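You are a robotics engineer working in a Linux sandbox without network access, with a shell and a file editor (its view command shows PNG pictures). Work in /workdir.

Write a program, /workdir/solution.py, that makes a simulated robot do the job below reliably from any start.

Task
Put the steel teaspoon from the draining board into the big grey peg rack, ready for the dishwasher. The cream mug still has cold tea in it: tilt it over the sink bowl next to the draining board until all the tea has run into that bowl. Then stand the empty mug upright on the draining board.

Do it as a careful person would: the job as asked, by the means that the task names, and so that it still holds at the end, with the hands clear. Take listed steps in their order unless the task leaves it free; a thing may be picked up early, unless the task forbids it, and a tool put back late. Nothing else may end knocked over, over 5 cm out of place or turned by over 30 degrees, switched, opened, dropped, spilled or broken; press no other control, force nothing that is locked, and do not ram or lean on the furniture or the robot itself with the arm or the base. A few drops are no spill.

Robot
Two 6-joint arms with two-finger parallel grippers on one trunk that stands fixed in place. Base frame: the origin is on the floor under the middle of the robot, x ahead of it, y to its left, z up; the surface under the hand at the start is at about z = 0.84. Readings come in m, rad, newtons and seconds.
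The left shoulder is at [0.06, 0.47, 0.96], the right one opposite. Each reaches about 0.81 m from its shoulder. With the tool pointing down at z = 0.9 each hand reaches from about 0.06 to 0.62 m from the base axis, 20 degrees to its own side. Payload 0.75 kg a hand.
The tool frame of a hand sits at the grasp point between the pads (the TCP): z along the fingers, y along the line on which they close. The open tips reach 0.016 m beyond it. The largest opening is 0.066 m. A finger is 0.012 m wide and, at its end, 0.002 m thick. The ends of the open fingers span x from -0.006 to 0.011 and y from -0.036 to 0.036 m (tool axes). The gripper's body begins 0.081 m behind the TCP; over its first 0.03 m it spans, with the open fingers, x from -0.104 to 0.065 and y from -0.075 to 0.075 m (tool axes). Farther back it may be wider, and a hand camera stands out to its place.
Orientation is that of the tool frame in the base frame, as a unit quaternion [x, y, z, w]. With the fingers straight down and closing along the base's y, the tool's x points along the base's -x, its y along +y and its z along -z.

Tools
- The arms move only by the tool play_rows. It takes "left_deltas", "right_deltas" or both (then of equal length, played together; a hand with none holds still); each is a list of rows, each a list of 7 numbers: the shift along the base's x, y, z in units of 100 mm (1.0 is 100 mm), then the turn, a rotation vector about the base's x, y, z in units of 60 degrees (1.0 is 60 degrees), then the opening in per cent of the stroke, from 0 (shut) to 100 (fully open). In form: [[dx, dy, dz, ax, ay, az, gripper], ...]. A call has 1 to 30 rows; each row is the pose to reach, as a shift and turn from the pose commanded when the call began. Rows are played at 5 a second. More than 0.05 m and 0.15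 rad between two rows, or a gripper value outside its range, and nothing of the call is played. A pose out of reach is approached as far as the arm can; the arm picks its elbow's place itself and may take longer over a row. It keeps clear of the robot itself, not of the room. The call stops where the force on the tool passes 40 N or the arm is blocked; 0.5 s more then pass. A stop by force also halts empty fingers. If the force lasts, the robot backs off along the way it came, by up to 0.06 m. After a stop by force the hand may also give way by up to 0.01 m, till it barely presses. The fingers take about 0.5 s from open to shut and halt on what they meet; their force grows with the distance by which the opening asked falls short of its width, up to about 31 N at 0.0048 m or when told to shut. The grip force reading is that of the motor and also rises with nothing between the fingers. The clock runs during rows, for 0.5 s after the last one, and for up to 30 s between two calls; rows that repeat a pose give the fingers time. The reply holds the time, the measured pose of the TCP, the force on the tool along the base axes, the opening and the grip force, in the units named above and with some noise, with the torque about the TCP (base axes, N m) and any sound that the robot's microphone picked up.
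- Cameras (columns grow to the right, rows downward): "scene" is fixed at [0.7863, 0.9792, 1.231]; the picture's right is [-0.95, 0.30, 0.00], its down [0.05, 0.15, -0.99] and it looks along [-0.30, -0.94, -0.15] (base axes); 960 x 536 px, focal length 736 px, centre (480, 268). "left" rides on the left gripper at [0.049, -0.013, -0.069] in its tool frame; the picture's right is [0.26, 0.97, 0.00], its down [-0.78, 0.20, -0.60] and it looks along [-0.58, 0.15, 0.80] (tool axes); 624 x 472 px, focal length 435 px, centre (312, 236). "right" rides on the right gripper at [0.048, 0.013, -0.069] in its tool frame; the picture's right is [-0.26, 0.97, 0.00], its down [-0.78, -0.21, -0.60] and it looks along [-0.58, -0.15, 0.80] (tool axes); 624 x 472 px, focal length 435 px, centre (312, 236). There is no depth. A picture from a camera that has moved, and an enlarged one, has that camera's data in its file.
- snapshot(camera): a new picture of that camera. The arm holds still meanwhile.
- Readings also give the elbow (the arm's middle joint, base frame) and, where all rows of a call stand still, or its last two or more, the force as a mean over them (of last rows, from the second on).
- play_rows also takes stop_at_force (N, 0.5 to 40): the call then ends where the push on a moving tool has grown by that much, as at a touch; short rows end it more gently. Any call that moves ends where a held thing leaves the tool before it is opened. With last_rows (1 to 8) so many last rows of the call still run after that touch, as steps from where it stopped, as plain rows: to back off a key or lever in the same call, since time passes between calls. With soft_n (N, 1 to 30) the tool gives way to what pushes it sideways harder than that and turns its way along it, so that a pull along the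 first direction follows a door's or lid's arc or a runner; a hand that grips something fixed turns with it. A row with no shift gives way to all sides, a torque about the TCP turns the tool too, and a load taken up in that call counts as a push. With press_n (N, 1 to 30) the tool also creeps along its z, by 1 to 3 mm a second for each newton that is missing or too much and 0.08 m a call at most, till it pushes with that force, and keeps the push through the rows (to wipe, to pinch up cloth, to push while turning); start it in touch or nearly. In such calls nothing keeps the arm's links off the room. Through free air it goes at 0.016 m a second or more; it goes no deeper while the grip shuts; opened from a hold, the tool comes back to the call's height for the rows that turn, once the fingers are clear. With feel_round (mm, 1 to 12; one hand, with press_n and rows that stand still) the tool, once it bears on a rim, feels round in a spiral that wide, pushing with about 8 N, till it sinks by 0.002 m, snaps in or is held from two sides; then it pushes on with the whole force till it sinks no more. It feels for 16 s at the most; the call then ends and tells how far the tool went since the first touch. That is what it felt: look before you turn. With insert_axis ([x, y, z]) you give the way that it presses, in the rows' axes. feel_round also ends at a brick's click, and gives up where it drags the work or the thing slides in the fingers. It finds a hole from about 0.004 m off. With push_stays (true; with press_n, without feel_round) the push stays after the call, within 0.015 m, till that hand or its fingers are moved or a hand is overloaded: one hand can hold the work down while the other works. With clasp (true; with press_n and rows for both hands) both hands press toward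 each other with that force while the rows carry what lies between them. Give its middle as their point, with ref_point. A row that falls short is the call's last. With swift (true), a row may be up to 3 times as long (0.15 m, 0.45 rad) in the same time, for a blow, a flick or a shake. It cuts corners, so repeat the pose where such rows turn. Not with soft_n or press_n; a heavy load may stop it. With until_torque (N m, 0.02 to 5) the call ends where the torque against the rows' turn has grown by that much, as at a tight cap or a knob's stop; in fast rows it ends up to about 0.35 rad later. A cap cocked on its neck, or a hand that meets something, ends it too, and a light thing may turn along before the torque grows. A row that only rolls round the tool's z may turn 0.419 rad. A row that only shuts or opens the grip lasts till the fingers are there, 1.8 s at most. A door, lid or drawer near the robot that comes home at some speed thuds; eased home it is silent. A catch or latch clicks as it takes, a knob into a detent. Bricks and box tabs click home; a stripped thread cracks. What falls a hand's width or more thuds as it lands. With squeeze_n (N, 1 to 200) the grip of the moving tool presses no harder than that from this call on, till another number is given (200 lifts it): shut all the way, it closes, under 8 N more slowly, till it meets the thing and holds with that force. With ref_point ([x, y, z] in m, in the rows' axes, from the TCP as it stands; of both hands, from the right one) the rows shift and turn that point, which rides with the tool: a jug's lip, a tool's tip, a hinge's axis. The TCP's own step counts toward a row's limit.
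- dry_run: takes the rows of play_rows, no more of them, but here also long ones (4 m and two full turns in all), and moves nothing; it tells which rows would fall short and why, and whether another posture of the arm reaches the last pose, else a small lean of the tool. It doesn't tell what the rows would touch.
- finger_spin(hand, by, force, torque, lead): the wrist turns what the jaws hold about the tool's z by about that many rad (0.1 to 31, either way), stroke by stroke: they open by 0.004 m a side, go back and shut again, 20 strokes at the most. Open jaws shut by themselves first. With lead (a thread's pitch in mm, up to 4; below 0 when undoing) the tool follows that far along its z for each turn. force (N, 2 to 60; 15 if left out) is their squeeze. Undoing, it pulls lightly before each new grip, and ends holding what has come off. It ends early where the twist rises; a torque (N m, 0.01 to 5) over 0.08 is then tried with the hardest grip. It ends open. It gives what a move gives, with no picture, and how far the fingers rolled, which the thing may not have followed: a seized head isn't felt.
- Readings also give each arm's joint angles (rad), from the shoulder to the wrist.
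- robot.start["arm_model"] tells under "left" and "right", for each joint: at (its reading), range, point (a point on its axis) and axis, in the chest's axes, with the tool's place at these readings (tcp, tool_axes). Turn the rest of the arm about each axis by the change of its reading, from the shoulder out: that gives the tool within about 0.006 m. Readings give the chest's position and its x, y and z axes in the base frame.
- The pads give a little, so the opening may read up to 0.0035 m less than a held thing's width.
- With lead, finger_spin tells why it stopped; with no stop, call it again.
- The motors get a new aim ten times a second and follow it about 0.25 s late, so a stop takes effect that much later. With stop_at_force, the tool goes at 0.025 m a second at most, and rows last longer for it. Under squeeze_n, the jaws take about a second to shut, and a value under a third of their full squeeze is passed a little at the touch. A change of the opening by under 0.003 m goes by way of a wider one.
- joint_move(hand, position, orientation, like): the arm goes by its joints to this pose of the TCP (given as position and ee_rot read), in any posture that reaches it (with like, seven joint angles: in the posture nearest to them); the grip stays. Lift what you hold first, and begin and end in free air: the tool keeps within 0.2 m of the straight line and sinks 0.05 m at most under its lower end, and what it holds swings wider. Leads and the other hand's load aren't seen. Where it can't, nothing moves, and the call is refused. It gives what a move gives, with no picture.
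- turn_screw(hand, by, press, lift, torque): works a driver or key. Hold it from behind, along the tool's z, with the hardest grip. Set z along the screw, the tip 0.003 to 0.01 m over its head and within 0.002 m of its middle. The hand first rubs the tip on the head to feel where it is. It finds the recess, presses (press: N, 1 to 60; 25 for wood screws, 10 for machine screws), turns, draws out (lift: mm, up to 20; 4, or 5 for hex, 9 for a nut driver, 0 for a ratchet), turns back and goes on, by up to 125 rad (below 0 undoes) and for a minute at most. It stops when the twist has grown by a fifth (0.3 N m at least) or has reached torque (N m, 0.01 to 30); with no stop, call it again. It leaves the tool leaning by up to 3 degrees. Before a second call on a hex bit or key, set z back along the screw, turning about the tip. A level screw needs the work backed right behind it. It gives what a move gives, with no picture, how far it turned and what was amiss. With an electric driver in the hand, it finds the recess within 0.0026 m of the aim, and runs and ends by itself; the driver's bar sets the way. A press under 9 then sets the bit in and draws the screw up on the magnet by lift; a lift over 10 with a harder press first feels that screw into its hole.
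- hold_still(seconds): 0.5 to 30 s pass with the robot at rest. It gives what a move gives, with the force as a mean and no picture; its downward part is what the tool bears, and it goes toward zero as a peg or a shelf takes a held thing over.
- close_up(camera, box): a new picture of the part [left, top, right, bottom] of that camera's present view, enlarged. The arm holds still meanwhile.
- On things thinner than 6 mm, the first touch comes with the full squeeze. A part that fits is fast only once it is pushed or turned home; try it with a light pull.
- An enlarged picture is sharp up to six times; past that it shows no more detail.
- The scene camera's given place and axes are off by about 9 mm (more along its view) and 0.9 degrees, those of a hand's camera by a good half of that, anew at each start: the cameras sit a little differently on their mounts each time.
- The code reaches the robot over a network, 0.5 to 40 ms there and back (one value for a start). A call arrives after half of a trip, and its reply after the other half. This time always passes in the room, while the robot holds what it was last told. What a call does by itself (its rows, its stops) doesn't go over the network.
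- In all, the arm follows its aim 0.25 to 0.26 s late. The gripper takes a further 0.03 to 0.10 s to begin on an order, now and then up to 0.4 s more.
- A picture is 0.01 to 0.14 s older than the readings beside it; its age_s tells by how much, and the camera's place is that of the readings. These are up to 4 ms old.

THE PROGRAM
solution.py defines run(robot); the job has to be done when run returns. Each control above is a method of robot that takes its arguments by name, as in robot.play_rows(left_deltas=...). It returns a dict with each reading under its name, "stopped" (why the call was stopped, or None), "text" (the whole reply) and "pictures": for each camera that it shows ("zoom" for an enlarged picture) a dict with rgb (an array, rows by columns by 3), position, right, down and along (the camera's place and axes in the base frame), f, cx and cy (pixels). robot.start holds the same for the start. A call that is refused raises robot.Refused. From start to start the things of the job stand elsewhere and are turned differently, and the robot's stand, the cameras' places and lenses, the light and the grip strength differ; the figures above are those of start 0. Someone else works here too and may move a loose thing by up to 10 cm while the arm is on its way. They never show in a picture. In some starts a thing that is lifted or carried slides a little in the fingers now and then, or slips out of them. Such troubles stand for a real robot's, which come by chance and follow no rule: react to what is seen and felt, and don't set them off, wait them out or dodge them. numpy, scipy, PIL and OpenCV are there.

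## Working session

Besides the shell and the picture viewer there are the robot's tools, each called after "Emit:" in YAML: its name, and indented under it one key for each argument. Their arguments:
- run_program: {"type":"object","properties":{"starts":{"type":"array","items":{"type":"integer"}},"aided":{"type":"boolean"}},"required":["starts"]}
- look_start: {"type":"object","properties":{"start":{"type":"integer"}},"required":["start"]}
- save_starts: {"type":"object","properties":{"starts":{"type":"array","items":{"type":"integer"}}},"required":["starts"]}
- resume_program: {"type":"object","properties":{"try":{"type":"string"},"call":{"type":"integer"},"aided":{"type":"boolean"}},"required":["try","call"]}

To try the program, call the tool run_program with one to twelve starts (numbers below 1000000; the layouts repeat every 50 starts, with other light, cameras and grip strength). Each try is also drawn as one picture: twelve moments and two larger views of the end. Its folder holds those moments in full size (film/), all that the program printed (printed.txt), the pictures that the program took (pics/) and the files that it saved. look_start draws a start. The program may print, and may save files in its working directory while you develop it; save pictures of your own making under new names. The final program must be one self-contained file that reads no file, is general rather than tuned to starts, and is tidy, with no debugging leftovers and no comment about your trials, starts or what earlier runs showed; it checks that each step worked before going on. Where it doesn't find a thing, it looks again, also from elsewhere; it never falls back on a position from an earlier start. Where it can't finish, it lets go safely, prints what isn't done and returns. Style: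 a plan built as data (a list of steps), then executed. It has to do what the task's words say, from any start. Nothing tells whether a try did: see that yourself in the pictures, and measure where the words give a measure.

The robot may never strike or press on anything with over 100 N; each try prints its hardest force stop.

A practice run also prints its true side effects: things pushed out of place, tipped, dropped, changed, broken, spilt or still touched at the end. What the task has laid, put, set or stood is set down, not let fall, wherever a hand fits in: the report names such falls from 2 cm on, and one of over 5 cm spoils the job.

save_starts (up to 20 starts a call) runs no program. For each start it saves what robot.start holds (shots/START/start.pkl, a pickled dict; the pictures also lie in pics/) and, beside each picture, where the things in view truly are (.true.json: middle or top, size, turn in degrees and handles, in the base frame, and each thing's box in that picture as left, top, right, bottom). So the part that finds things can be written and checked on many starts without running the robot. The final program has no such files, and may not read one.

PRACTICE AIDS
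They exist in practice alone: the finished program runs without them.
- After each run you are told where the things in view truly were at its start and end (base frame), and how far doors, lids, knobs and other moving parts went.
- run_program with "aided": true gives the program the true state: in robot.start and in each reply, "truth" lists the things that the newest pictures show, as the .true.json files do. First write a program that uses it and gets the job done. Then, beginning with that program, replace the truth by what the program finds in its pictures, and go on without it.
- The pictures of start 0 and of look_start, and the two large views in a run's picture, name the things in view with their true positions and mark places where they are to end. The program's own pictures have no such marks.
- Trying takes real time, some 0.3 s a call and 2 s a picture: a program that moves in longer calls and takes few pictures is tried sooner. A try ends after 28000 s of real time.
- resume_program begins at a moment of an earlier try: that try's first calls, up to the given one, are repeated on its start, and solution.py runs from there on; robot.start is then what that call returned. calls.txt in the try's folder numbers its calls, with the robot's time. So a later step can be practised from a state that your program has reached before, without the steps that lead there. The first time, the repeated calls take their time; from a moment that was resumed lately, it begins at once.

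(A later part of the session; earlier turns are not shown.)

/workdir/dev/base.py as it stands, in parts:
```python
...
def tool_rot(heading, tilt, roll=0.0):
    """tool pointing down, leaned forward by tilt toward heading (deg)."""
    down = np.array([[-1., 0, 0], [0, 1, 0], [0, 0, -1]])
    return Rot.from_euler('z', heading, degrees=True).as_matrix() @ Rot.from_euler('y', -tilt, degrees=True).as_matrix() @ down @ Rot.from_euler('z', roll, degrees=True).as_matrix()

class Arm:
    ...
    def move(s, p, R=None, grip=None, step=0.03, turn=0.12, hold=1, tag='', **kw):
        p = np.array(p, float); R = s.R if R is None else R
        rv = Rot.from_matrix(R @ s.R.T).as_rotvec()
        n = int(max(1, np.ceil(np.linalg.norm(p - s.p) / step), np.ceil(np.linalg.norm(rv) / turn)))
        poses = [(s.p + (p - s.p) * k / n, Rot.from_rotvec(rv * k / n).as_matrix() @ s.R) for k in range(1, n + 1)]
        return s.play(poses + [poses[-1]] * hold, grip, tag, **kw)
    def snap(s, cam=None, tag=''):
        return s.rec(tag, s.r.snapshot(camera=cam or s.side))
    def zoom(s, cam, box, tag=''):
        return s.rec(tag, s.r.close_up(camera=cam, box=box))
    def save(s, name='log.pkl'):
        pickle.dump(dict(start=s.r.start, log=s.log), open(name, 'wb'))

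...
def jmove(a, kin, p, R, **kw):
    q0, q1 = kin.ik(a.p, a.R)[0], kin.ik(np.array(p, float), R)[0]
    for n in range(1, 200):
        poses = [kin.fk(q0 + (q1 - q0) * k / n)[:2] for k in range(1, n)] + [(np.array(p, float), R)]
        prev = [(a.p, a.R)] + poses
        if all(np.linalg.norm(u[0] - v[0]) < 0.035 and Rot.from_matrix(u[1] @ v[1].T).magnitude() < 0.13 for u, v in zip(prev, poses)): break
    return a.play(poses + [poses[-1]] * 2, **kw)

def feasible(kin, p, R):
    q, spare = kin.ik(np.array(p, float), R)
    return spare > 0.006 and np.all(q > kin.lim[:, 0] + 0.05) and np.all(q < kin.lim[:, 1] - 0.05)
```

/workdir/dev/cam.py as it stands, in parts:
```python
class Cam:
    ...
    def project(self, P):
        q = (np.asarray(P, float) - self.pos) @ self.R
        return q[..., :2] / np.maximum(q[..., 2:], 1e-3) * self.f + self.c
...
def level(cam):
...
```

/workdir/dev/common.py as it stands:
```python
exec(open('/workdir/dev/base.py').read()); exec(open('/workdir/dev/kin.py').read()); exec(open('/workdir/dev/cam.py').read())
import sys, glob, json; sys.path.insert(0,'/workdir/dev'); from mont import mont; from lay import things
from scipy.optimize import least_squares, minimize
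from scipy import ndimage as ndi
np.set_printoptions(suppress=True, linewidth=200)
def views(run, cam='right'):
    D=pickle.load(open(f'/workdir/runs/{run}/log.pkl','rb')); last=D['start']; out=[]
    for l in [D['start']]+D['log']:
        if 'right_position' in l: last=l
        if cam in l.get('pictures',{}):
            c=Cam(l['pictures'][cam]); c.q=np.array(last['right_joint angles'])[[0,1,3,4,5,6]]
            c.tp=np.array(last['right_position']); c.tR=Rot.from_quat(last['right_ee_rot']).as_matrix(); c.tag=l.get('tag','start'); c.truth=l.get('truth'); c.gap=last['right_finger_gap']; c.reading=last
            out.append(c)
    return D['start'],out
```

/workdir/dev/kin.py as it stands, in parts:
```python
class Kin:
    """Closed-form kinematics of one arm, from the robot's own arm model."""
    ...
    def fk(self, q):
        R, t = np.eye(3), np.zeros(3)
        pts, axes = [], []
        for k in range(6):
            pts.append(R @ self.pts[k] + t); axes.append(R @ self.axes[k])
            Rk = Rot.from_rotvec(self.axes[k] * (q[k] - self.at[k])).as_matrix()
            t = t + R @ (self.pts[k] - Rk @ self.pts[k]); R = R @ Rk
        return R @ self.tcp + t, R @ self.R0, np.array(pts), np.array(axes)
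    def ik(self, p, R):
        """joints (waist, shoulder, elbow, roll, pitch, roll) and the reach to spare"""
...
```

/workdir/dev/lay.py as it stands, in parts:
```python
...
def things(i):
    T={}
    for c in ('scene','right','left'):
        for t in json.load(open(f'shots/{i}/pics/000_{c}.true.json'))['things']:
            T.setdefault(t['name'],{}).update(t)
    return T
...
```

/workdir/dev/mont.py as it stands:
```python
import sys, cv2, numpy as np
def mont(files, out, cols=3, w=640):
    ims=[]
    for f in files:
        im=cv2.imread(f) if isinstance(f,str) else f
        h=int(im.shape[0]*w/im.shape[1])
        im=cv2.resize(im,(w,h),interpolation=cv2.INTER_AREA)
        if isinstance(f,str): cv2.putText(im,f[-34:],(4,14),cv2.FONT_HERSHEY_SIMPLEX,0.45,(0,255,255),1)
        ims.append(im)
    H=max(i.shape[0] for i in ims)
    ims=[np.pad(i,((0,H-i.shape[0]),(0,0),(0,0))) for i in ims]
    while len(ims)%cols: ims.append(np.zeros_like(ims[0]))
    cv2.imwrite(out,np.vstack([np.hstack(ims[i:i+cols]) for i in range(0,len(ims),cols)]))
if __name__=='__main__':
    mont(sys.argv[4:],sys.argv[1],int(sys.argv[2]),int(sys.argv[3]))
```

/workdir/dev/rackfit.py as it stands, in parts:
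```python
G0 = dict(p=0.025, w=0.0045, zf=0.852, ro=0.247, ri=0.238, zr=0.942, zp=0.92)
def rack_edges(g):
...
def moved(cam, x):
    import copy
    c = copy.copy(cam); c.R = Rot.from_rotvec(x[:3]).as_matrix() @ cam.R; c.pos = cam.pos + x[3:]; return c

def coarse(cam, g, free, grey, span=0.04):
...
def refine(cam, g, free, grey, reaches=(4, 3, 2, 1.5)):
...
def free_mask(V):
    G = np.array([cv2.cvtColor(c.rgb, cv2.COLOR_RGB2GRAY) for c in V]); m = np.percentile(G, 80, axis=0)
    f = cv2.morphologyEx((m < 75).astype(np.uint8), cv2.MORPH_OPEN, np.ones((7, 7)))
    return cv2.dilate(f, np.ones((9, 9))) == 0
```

View /workdir/dev/m1.png

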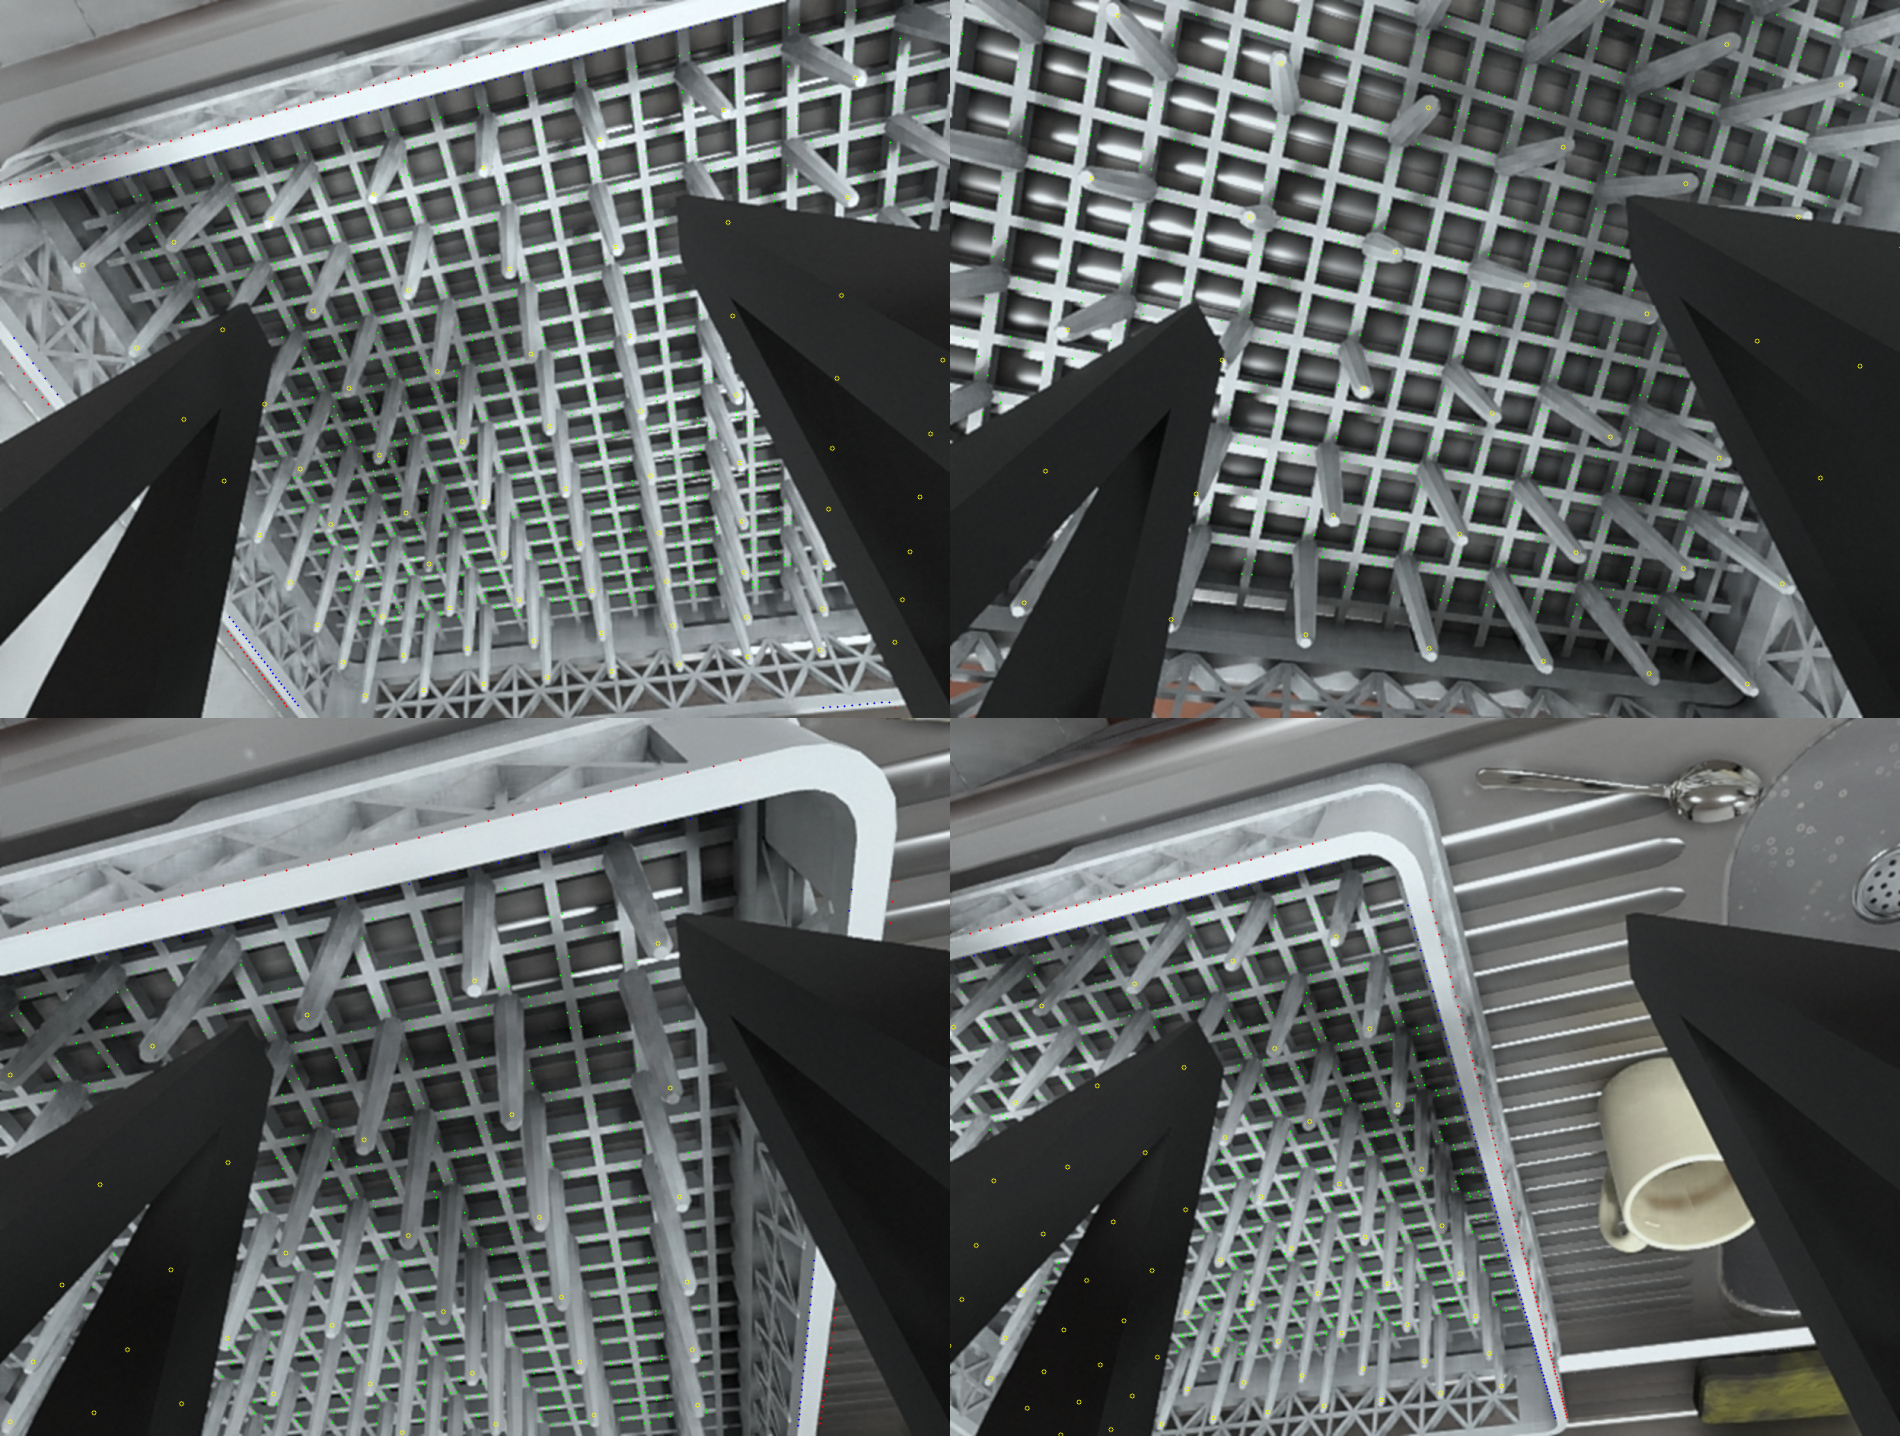

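```bash
cd /workdir; cat > dev/t6.py <<'E'
exec(open('dev/common.py').read()); exec(open('dev/rackfit.py').read())
g=dict(G0); g.update(zp=0.922,ro=0.246,ri=0.237,w=0.005)
runs={0:'004_start0',1:'004_start1',9:'004_start9',19:'004_start19'}
data={}
for s,r in runs.items():
    st,V=views(r); free=free_mask(V); rc=np.r_[things(s)['grey peg rack']['top'][:2],0]
    d0=np.median([level(c)[0] for c in V],axis=0); F=[]
    for c in V:
        grey=cv2.cvtColor(c.rgb,cv2.COLOR_RGB2GRAY).astype(np.float32); best=None
        for d in (level(c)[0],d0):
            c3=refine(coarse(moved(c,np.r_[d,-rc]),g,free,grey,0.02),g,free,grey)
            if best is None or c3.inl>best.inl: best=c3
        best.grey=grey; F.append(best)
    data[s]=(st,V,F,free,rc)
keys=['w','ro','ri','zr']
for it in range(3):
    H=np.zeros((4,4));b=np.zeros(4)
    P0=rack_edges(g)[0]; Pk=[rack_edges({**g,k:g[k]+1e-4})[0] for k in keys]
    for s,(st,V,F,free,rc) in data.items():
        for i,c in enumerate(F):
            c=F[i]=refine(c,g,free,c.grey,(3,2))
            if c.inl<0.6 or c.n<600: continue
            idx,m,n=c.match; res=lambda cam,P:((cam.project(P[idx])-m)*n).sum(1)
            r=res(c,P0); J=np.array([(res(moved(c,np.eye(6)[k]*1e-5),P0)-r)/1e-5 for k in range(6)]).T; K=np.array([(res(c,P)-r)/1e-4 for P in Pk]).T
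            w=np.sqrt(1/(1+(r/0.7)**2))[:,None]; J=J*w;K=K*w;r=r*w[:,0]
            K=K-J@np.linalg.lstsq(J,K,rcond=None)[0]; H+=K.T@K; b+=K.T@r
    dx=-np.linalg.solve(H,b)
    for k,v in zip(keys,dx): g[k]+=v
    print({k:round(float(v),5) for k,v in g.items()})
out={}
for s,(st,V,F,free,rc) in data.items():
    out[s]=(st['arm_model'],[(v.q,v.tp,v.tR,v.pos,v.R,c.pos+rc,c.R,c.inl,c.n,v.reading) for v,c in zip(V,F)])
    print(s,[round(float(c.inl),2) for c in F])
pickle.dump(out,open('dev/poses.pkl','wb'))
E
time python3 dev/t6.py
cat > dev/t7.py <<'E'
exec(open('dev/common.py').read())
out=pickle.load(open('dev/poses.pkl','rb'))
for s,(am,rows) in out.items():
    st=pickle.load(open(f'shots/{s}/start.pkl','rb')); kin=Kin(st,'right')
    rows=[r for r in rows if r[7]>0.65 and r[8]>500]
    print('start',s,'given mount',(rows[0][2].T@(rows[0][3]-rows[0][1])).round(4),np.degrees(Rot.from_matrix(rows[0][2].T@rows[0][4]).as_rotvec()).round(2))
    def lever(q):
        p,R,pts,ax=kin.fk(q); g=np.array([0,0,-9.81])
        cm=[(pts[1]+pts[2])/2,(pts[2]+pts[4])/2,pts[4]+0.08*R[:,2]-0.015*R[:,0]]; ms=[0.8,0.8,0.7]; first=[1,2,5]
        return np.array([sum(m*ax[j]@np.cross(c-pts[j],g) for c,m,f in zip(cm,ms,first) if j<=f) for j in range(6)])
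    def res(x,full):
        o=[]
        for q,tp,tR,cp,cR,fp,fR,*_ in rows:
            p0,R0,_,_=kin.fk(q); dq=x[:6]+(x[14:20]*lever(q) if full else 0)
            p1,R1,_,_=kin.fk(q+dq); D=R1@R0.T
            R=D@cR@Rot.from_rotvec(x[6:9]).as_matrix(); p=p1+D@(cp-p0)+R1@x[9:12]
            o.append(np.r_[Rot.from_matrix(R@fR.T).as_rotvec()*57.3*3,(p-fp-np.r_[x[12:14],0])*1000])
        return np.r_[np.ravel(o),x[:6]*5,x[6:9]*100,x[9:12]*50,x[12:14]*2000,x[14:20]*1]
    for full in (0,1):
        r=least_squares(res,np.zeros(20),args=(full,)); x=r.x; e=r.fun[:len(rows)*6].reshape(-1,6)/[3,3,3,1,1,1]
        print(' dq',np.degrees(x[:6]).round(2),'camrot',np.degrees(x[6:9]).round(2),'camp',(x[9:12]*1000).round(1),'rack',(x[12:14]*1000).round(1),'k',np.degrees(x[14:]).round(2),'rms',np.sqrt((e**2).mean(0)).round(2))
E
python3 dev/t7.py
```

```text
{'p': 0.025, 'w': 0.005, 'zf': 0.852, 'ro': 0.24633, 'ri': 0.23776, 'zr': 0.94146, 'zp': 0.922}
{'p': 0.025, 'w': 0.005, 'zf': 0.852, 'ro': 0.24682, 'ri': 0.23848, 'zr': 0.94097, 'zp': 0.922}
{'p': 0.025, 'w': 0.005, 'zf': 0.852, 'ro': 0.24704, 'ri': 0.23871, 'zr': 0.94085, 'zp': 0.922}
0 [0.91, 0.92, 0.9, 0.87, 0.9, 0.87, 0.88, 0.85, 0.87, 0.82, 0.91, 0.86, 0.88, 0.9, 0.83, 0.92, 0.92, 0.86, 0.93, 0.91, 0.83]
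1 [0.87, 0.9, 0.86, 0.88, 0.85, 0.85, 0.89, 0.87, 0.86, 0.85, 0.81, 0.85, 0.81, 0.75, 0.84, 0.94, 0.9, 0.86, 0.9, 0.89, 0.83]
9 [0.92, 0.92, 0.91, 0.88, 0.89, 0.86, 0.89, 0.82, 0.84, 0.79, 0.89, 0.86, 0.88, 0.79, 0.84, 0.92, 0.95, 0.89, 0.87, 0.91, 0.85]
19 [0.83, 0.84, 0.83, 0.85, 0.84, 0.87, 0.87, 0.76, 0.81, 0.81, 0.85, 0.83, 0.81, 0.83, 0.83, 0.83, 0.87, 0.79, 0.82, 0.83, 0.77]
start 0 given mount [ 0.0483  0.0139 -0.0687] [-25.7  -33.29 100.8 ]
 dq [ 0.58 -0.67  0.8  -0.98 -2.54 -7.51] camrot [-0.08 -0.13 -0.02] camp [-3.7 -4.3  5.1] rack [2.8 0.8] k [0. 0. 0. 0. 0. 0.] rms [0.08 0.09 0.03 0.95 0.99 0.98]
 dq [ 0.58 -0.98  3.17 -1.05 -2.61 -7.52] camrot [-0.17 -0.11 -0.02] camp [-4.  -4.4  4.9] rack [2.3 0.5] k [-0.    0.04 -0.66  2.81  0.37 -4.33] rms [0.18 0.15 0.05 0.88 0.99 0.71]
start 1 given mount [ 0.0493  0.0127 -0.0684] [-25.77 -33.4  100.87]
 dq [ 0.45  0.51 -0.6  -1.77  1.38 -0.35] camrot [0.45 0.18 0.1 ] camp [ 2.7  1.8 -3.5] rack [-2.7 -0.9] k [0. 0. 0. 0. 0. 0.] rms [0.14 0.13 0.04 0.91 1.17 0.77]
 dq [ 0.45  0.72 -3.06 -1.74  1.47 -0.35] camrot [0.5  0.16 0.09] camp [ 2.8  1.8 -3.5] rack [-2.3 -0.7] k [ 0.   -0.02  0.7  -1.41 -0.76  3.62] rms [0.19 0.17 0.04 0.89 1.22 0.47]
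start 9 given mount [ 0.0467  0.0124 -0.0687] [-25.61 -33.38 100.83]
 dq [ 2.06  0.55 -0.49 -5.54  1.48  2.79] camrot [ 0.47 -0.09  0.03] camp [-3.9  1.   2.6] rack [-1.9 -2.3] k [0. 0. 0. 0. 0. 0.] rms [0.14 0.13 0.07 1.14 1.26 0.93]
 dq [ 2.09  0.4  -5.14 -5.5   1.67  2.82] camrot [ 0.58 -0.13 -0.  ] camp [-4.   1.   3.3] rack [-1.6 -2.1] k [-0.    0.05  1.35 -1.86 -1.06  2.17] rms [0.15 0.17 0.08 1.11 1.24 0.73]
start 19 given mount [ 0.0489  0.0141 -0.068 ] [-25.8  -33.44 100.77]
 dq [ 0.26 -0.61  0.54 -0.42 -2.23 -0.32] camrot [-0.03  0.05  0.15] camp [ 3.6 -2.  -5.2] rack [2.8 0.7] k [0. 0. 0. 0. 0. 0.] rms [0.09 0.08 0.02 0.91 0.9  0.99]
 dq [ 0.26 -0.95  2.51 -0.49 -2.28 -0.33] camrot [-0.11  0.07  0.17] camp [ 3.3 -2.  -5.1] rack [2.2 0.5] k [ 0.    0.04 -0.55  2.77  0.4  -5.28] rms [0.17 0.14 0.04 0.86 0.92 0.7 ]
real	0m31.482s
user	0m31.416s
sys	0m0.281s
```

```bash
cd /workdir; cat > dev/t8.py <<'E'
exec(open('dev/common.py').read())
for r in ('004_start0','004_start19'):
    D=pickle.load(open(f'runs/{r}/log.pkl','rb')); kin=Kin(D['start'],'right'); prev=kin.at
    for l in D['log']:
        if 'right_position' in l:
            q=np.array(l['right_joint angles'])[[0,1,3,4,5,6]]; qc=kin.ik(l['cmd_p'],l['cmd_R'])[0]
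            print(l['tag'].ljust(4),'move',(qc-prev).round(2),'err mrad',((q-qc)*1000).round(0), l['text'].split('\n')[-4][:60] if 'reach' in l['text'] else ''); prev=qc
E
python3 dev/t8.py
```

```text
v0   move [-0.39 -0.2   0.21  0.   -0.01 -0.4 ] err mrad [ -1.  18. -14.   5.   6.  -3.] 
v1   move [-0.07  0.27 -0.03  0.05  0.02 -0.06] err mrad [ -7. -14.   9.   4.  -2.  -1.] 
v2   move [ 0.27  0.07 -0.08 -0.05 -0.25  0.26] err mrad [ -3. -16.  19.   5.  -0.  -7.] 
v3   move [0.  0.  0.  0.  0.  0.7] err mrad [ -1. -12.  13.   0.  -4.  -8.] 
v4   move [-0.4  -0.13  0.16  0.   -0.03 -1.8 ] err mrad [-10.  19.  -5.  16.  12. -12.] 
v5   move [ 0.4   0.61 -0.98  0.    0.37  2.67] err mrad [  4.   2.  -1. -14.  10.  -6.] 
v6   move [-0.64 -0.22  0.36  0.   -0.14 -3.78] err mrad [ -3.  50. -26.   9.  31.  -2.] 
v7   move [ 0.34 -0.32  0.51 -0.1  -0.64  4.07] err mrad [  4.  32. -12. -17.  20.   6.] 
v7   move [ 0.04 -0.04  0.07 -0.01 -0.09  0.54] err mrad [  5.  33. -14. -15.  30.  10.] 
v8   move [-0.02  0.12 -0.19  0.05  0.26 -3.87] err mrad [ -7.   2.  -7.  16.  21. -10.] 
v8   move [-0.01  0.04 -0.07  0.02  0.1  -1.42] err mrad [ -3.  14. -22.  -0.  39.   1.] 
v9   move [ 0.33 -0.49  0.57 -0.18 -0.2   2.99] err mrad [ -7.   7.  -1.  14.   6. -20.] 
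v10  move [ 0.12  0.16  0.01  0.07 -0.39 -0.29] err mrad [-3. -9.  2. 10.  4. -8.] 
v11  move [0.   0.   0.   0.   0.   0.87] err mrad [-1. -9.  4. -2. -1. -2.] 
v12  move [ 0.    0.    0.    0.    0.   -1.75] err mrad [ -8.  -8.   2.  29.  14. -31.] 
v13  move [ 0.06  0.18 -0.19  0.15  0.6   1.29] err mrad [ -2. -15.  11.   2.  -2.  -2.] 
v14  move [ 0.24  0.19 -0.61 -0.    0.42  0.24] err mrad [ -0. -15.  10.  -2.  -1.  -2.] 
v15  move [-0.07  0.19  0.06 -0.   -0.25  0.46] err mrad [ 7. -8. -0. -9.  7. -2.] 
v16  move [-0.06  0.25 -0.41 -0.    0.16  0.98] err mrad [  9.   6.  -4. -17.  15.   0.] 
v17  move [-1.12 -0.94  0.91  0.    0.03 -3.21] err mrad [-14.  23. -17.  16.  15. -10.] 
v18  move [ 0.58  0.06 -0.09  0.    0.03  1.11] err mrad [ -5. -13.   8.   7.   3.  -5.] 
v19  move [-0.09  0.42 -0.    0.   -0.41 -0.09] err mrad [  0. -12.   0.   7.   7.  -2.] 
v0   move [-0.38 -0.12  0.11  0.   -0.   -0.38] err mrad [ -1.  18. -13.   3.   3.  -1.] 
v1   move [-0.07  0.27 -0.03  0.05  0.02 -0.06] err mrad [ -2. -12.   9.   4.  -4.  -3.] 
v2   move [ 0.27  0.07 -0.08 -0.05 -0.25  0.26] err mrad [-4. -7. 15.  3.  0. -4.] 
v3   move [0.  0.  0.  0.  0.  0.7] err mrad [ 5. -7. 13. -7. -3.  0.] 
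v4   move [-0.4  -0.13  0.16  0.   -0.03 -1.8 ] err mrad [ -8.  24. -10.  16.  10. -10.] 
v5   move [ 0.4   0.61 -0.98 -0.    0.37  2.67] err mrad [  3.   9.  -8. -14.  15.  -2.] 
v6   move [-0.64 -0.22  0.36  0.   -0.14 -3.78] err mrad [ -3.  47. -28.   7.  34.  -3.] 
v7   move [ 0.34 -0.32  0.51 -0.1  -0.64  4.07] err mrad [  6.  30. -11. -19.  20.  12.] 
v7   move [ 0.04 -0.04  0.07 -0.01 -0.09  0.54] err mrad [  5.  35. -20. -15.  33.   6.] 
v8   move [-0.02  0.12 -0.19  0.05  0.26 -3.87] err mrad [-8.  1.  3. 14. 11. -2.] 
v8   move [-0.01  0.04 -0.07  0.02  0.1  -1.42] err mrad [ -2.  12. -14.  -2.  29.  -1.] 
v9   move [ 0.33 -0.49  0.57 -0.18 -0.2   2.99] err mrad [ -4.  10.  -1.   5.   0. -10.] 
v10  move [ 0.12  0.16  0.01  0.07 -0.39 -0.29] err mrad [ -8. -13.   4.  17.   2. -15.] 
v11  move [0.   0.   0.   0.   0.   0.87] err mrad [  4.  -9.   7. -15.  -1.   4.] 
v12  move [ 0.    0.    0.    0.    0.   -1.75] err mrad [-10.  -6.   5.  34.   9. -33.] 
v13  move [ 0.06  0.18 -0.19  0.15  0.6   1.29] err mrad [  1. -15.  21.  -5. -10.  -1.] 
v14  move [ 0.24  0.19 -0.61 -0.    0.42  0.24] err mrad [  0. -13.  23.  -5. -14.  -5.] 
v15  move [-0.07  0.19  0.06  0.   -0.25  0.46] err mrad [  9.  -8.   3. -10.   1.   1.] 
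v16  move [-0.06  0.25 -0.41  0.    0.16  0.98] err mrad [  9.   6.  -0. -17.  13.   2.] 
v17  move [-1.12 -0.94  0.91 -0.    0.03 -3.21] err mrad [ -9.  18. -13.  14.   9.  -7.] 
v18  move [ 0.58  0.06 -0.09  0.    0.03  1.11] err mrad [ -6. -10.  11.   3.  -1.  -8.] 
v19  move [-0.09  0.42 -0.   -0.   -0.41 -0.09] err mrad [ -2. -12.   7.   3.   1.  -5.] 
```

```bash
cd /workdir; cat > dev/x3.py <<'E'
def run(robot):
    a = Arm(robot); kin = Kin(robot.start, 'right')
    b = Arm(robot, 'left', a.log)
    sc = Cam(robot.start['pictures']['scene'])
    P = np.array([0.38, 0.52, 1.10]); h = np.degrees(np.arctan2(*(sc.pos - P)[1::-1]))
    for hh, g in ((h, 100), (h, 0), (h - 90, 0)):
        b.move(P, tool_rot(hh, 0), grip=g, hold=5, tag='grip')
        u = sc.project(P + [0, 0, 0.11]); b.zoom('scene', [int(u[0] - 260), int(u[1] - 165), int(u[0] + 260), int(u[1] + 165)], tag='grip')
    for i, v in enumerate([(0.32,-0.40,1.13,0,0,0),(0.40,-0.30,1.05,-40,0,0),(0.40,-0.45,1.05,40,0,0),(0.50,-0.25,1.08,-90,0,0),(0.36,-0.35,1.08,0,25,0),(0.40,-0.25,1.05,25,35,50),
        (0.30,-0.08,1.10,0,-5,0),(0.34,-0.075,0.97,0,-10,0),(0.39,-0.14,0.99,90,0,0),(0.39,-0.02,0.96,-90,0,0),(0.40,-0.02,1.03,30,15,0),(0.45,0.04,1.05,50,35,0),(0.56,-0.08,1.04,35,36,-140),(0.46,-0.20,1.02,50,25,0),(0.47,-0.09,0.99,20,40,0)]):
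        R = tool_rot(*v[3:])
        if not feasible(kin, v[:3], R): print('skip', v, kin.ik(np.array(v[:3]), R)); continue
        if i > 6: a.move(a.p + [0, 0, max(0, 1.03 - a.p[2])])
        jmove(a, kin, v[:3], R, tag=f'v{i}'); a.snap(tag=f'v{i}')
    a.save()
E
cat dev/base.py dev/kin.py dev/cam.py dev/x3.py > solution.py
```

```text
(no output)
```

Emit:
run_program:
  starts: [0]
  aided: true

```text
start 0: the program crashed; ended at 3 s after 2 calls; force stops 0; side effects: none; picture: runs/005_start0/film.png
truly, at the start (base frame, m): teaspoon middle [0.387, -0.077, 0.846], turned 5.0 degrees; grey peg rack top [0.624, -0.416, 0.852], turned -90.0 degrees; tea-stained mug middle [0.569, -0.076, 0.887], turned 75.0 degrees; right sink bowl middle [0.604, 0.239, 0.69], turned -90.0 degrees; draining board top [0.59, -0.35, 0.84], turned -90.0 degrees; grey peg rack middle [0.624, -0.416, 0.891], turned -90.0 degrees
truly, at the end (base frame, m): teaspoon middle [0.387, -0.077, 0.846], turned 5.0 degrees; grey peg rack top [0.624, -0.416, 0.852], turned -90.0 degrees; tea-stained mug middle [0.569, -0.076, 0.887], turned 75.0 degrees; right sink bowl middle [0.604, 0.239, 0.69], turned -90.0 degrees; draining board top [0.59, -0.35, 0.84], turned -90.0 degrees; grey peg rack middle [0.624, -0.416, 0.891], turned -90.0 degrees
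Traceback (most recent call last):
  File "solution.py", line 158, in run
    u = sc.project(P + [0, 0, 0.11]); b.zoom('scene', [int(u[0] - 260), int(u[1] - 165), int(u[0] + 260), int(u[1] + 165)], tag='grip')
                                      ~~~~~~^^^^^^^^^^^^^^^^^^^^^^^^^^^^^^^^^^^^^^^^^^^^^^^^^^^^^^^^^^^^^^^^^^^^^^^^^^^^^^^^^^^^^^^^^^^
  File "solution.py", line 47, in zoom
    return s.rec(tag, s.r.close_up(camera=cam, box=box))
                      ~~~~~~~~~~~~^^^^^^^^^^^^^^^^^^^^^
Refused: 1066 is not a number from 0 to 960
```

```bash
cd /workdir; sed -i 's/P = np.array(\[0.38, 0.52, 1.10\])/P = np.array([0.45, 0.40, 1.04])/; s/\[int(u\[0\] - 260), int(u\[1\] - 165), int(u\[0\] + 260), int(u\[1\] + 165)\]/[int(u[0] - 260), max(0, int(u[1] - 165)), min(960, int(u[0] + 260)), int(u[1] + 165)]/' dev/x3.py; cat dev/base.py dev/kin.py dev/cam.py dev/x3.py > solution.py
```

```text
(no output)
```

Emit:
run_program:
  starts: [0]
  aided: true

```text
start 0: the program ran to its end; ended at 66 s after 44 calls; force stops 0; side effects: none; picture: runs/006_start0/film.png
truly, at the start (base frame, m): teaspoon middle [0.387, -0.077, 0.846], turned 5.0 degrees; grey peg rack top [0.624, -0.416, 0.852], turned -90.0 degrees; tea-stained mug middle [0.569, -0.076, 0.887], turned 75.0 degrees; right sink bowl middle [0.604, 0.239, 0.69], turned -90.0 degrees; draining board top [0.59, -0.35, 0.84], turned -90.0 degrees; grey peg rack middle [0.624, -0.416, 0.891], turned -90.0 degrees
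truly, at the end (base frame, m): teaspoon middle [0.387, -0.077, 0.846], turned 5.0 degrees; tea-stained mug middle [0.569, -0.076, 0.887], turned 75.0 degrees; right sink bowl middle [0.604, 0.239, 0.69], turned -90.0 degrees; grey peg rack middle [0.624, -0.416, 0.891], turned -90.0 degrees
```

```bash
cd /workdir; cat > dev/t9.py <<'E'
exec(open('dev/common.py').read())
D=pickle.load(open('runs/006_start0/log.pkl','rb')); ims=[]
for l in D['log']:
    if 'left_position' in l: last=l
    if 'zoom' in l.get('pictures',{}):
        c=Cam(l['pictures']['zoom']); c.R=Rot.from_rotvec(np.radians([-0.2,0.61,-0.11])).as_matrix()@c.R
        p=np.array(last['left_position']); R=Rot.from_quat(last['left_ee_rot']).as_matrix()
        ax=R[:,1] if len(ims)<2 else R[:,0]
        A,Z=np.meshgrid(np.arange(-0.12,0.12,0.0004),np.arange(-0.26,0.04,0.0004))
        uv=c.project(p+A[...,None]*ax+Z[...,None]*R[:,2]).astype(np.float32)
        im=cv2.remap(c.rgb[...,::-1].copy(),uv[...,0],uv[...,1],cv2.INTER_CUBIC); im=(255*(im/255.)**0.55).astype(np.uint8)
        for k in range(0,600,50): cv2.line(im,(k,0),(k,750),(0,160,0) if k!=300 else (0,0,255),1)
        for k in range(0,750,50): cv2.line(im,(0,k),(600,k),(0,160,0) if k!=650 else (0,0,255),1)
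        ims.append(im)
cv2.imwrite('dev/m1.png',np.hstack(ims))
E
python3 dev/t9.py; python3 dev/mont.py dev/m2.png 3 624 $(ls runs/006_start0/pics/*_right.png | tail -9)
```

```text
(no output)
```

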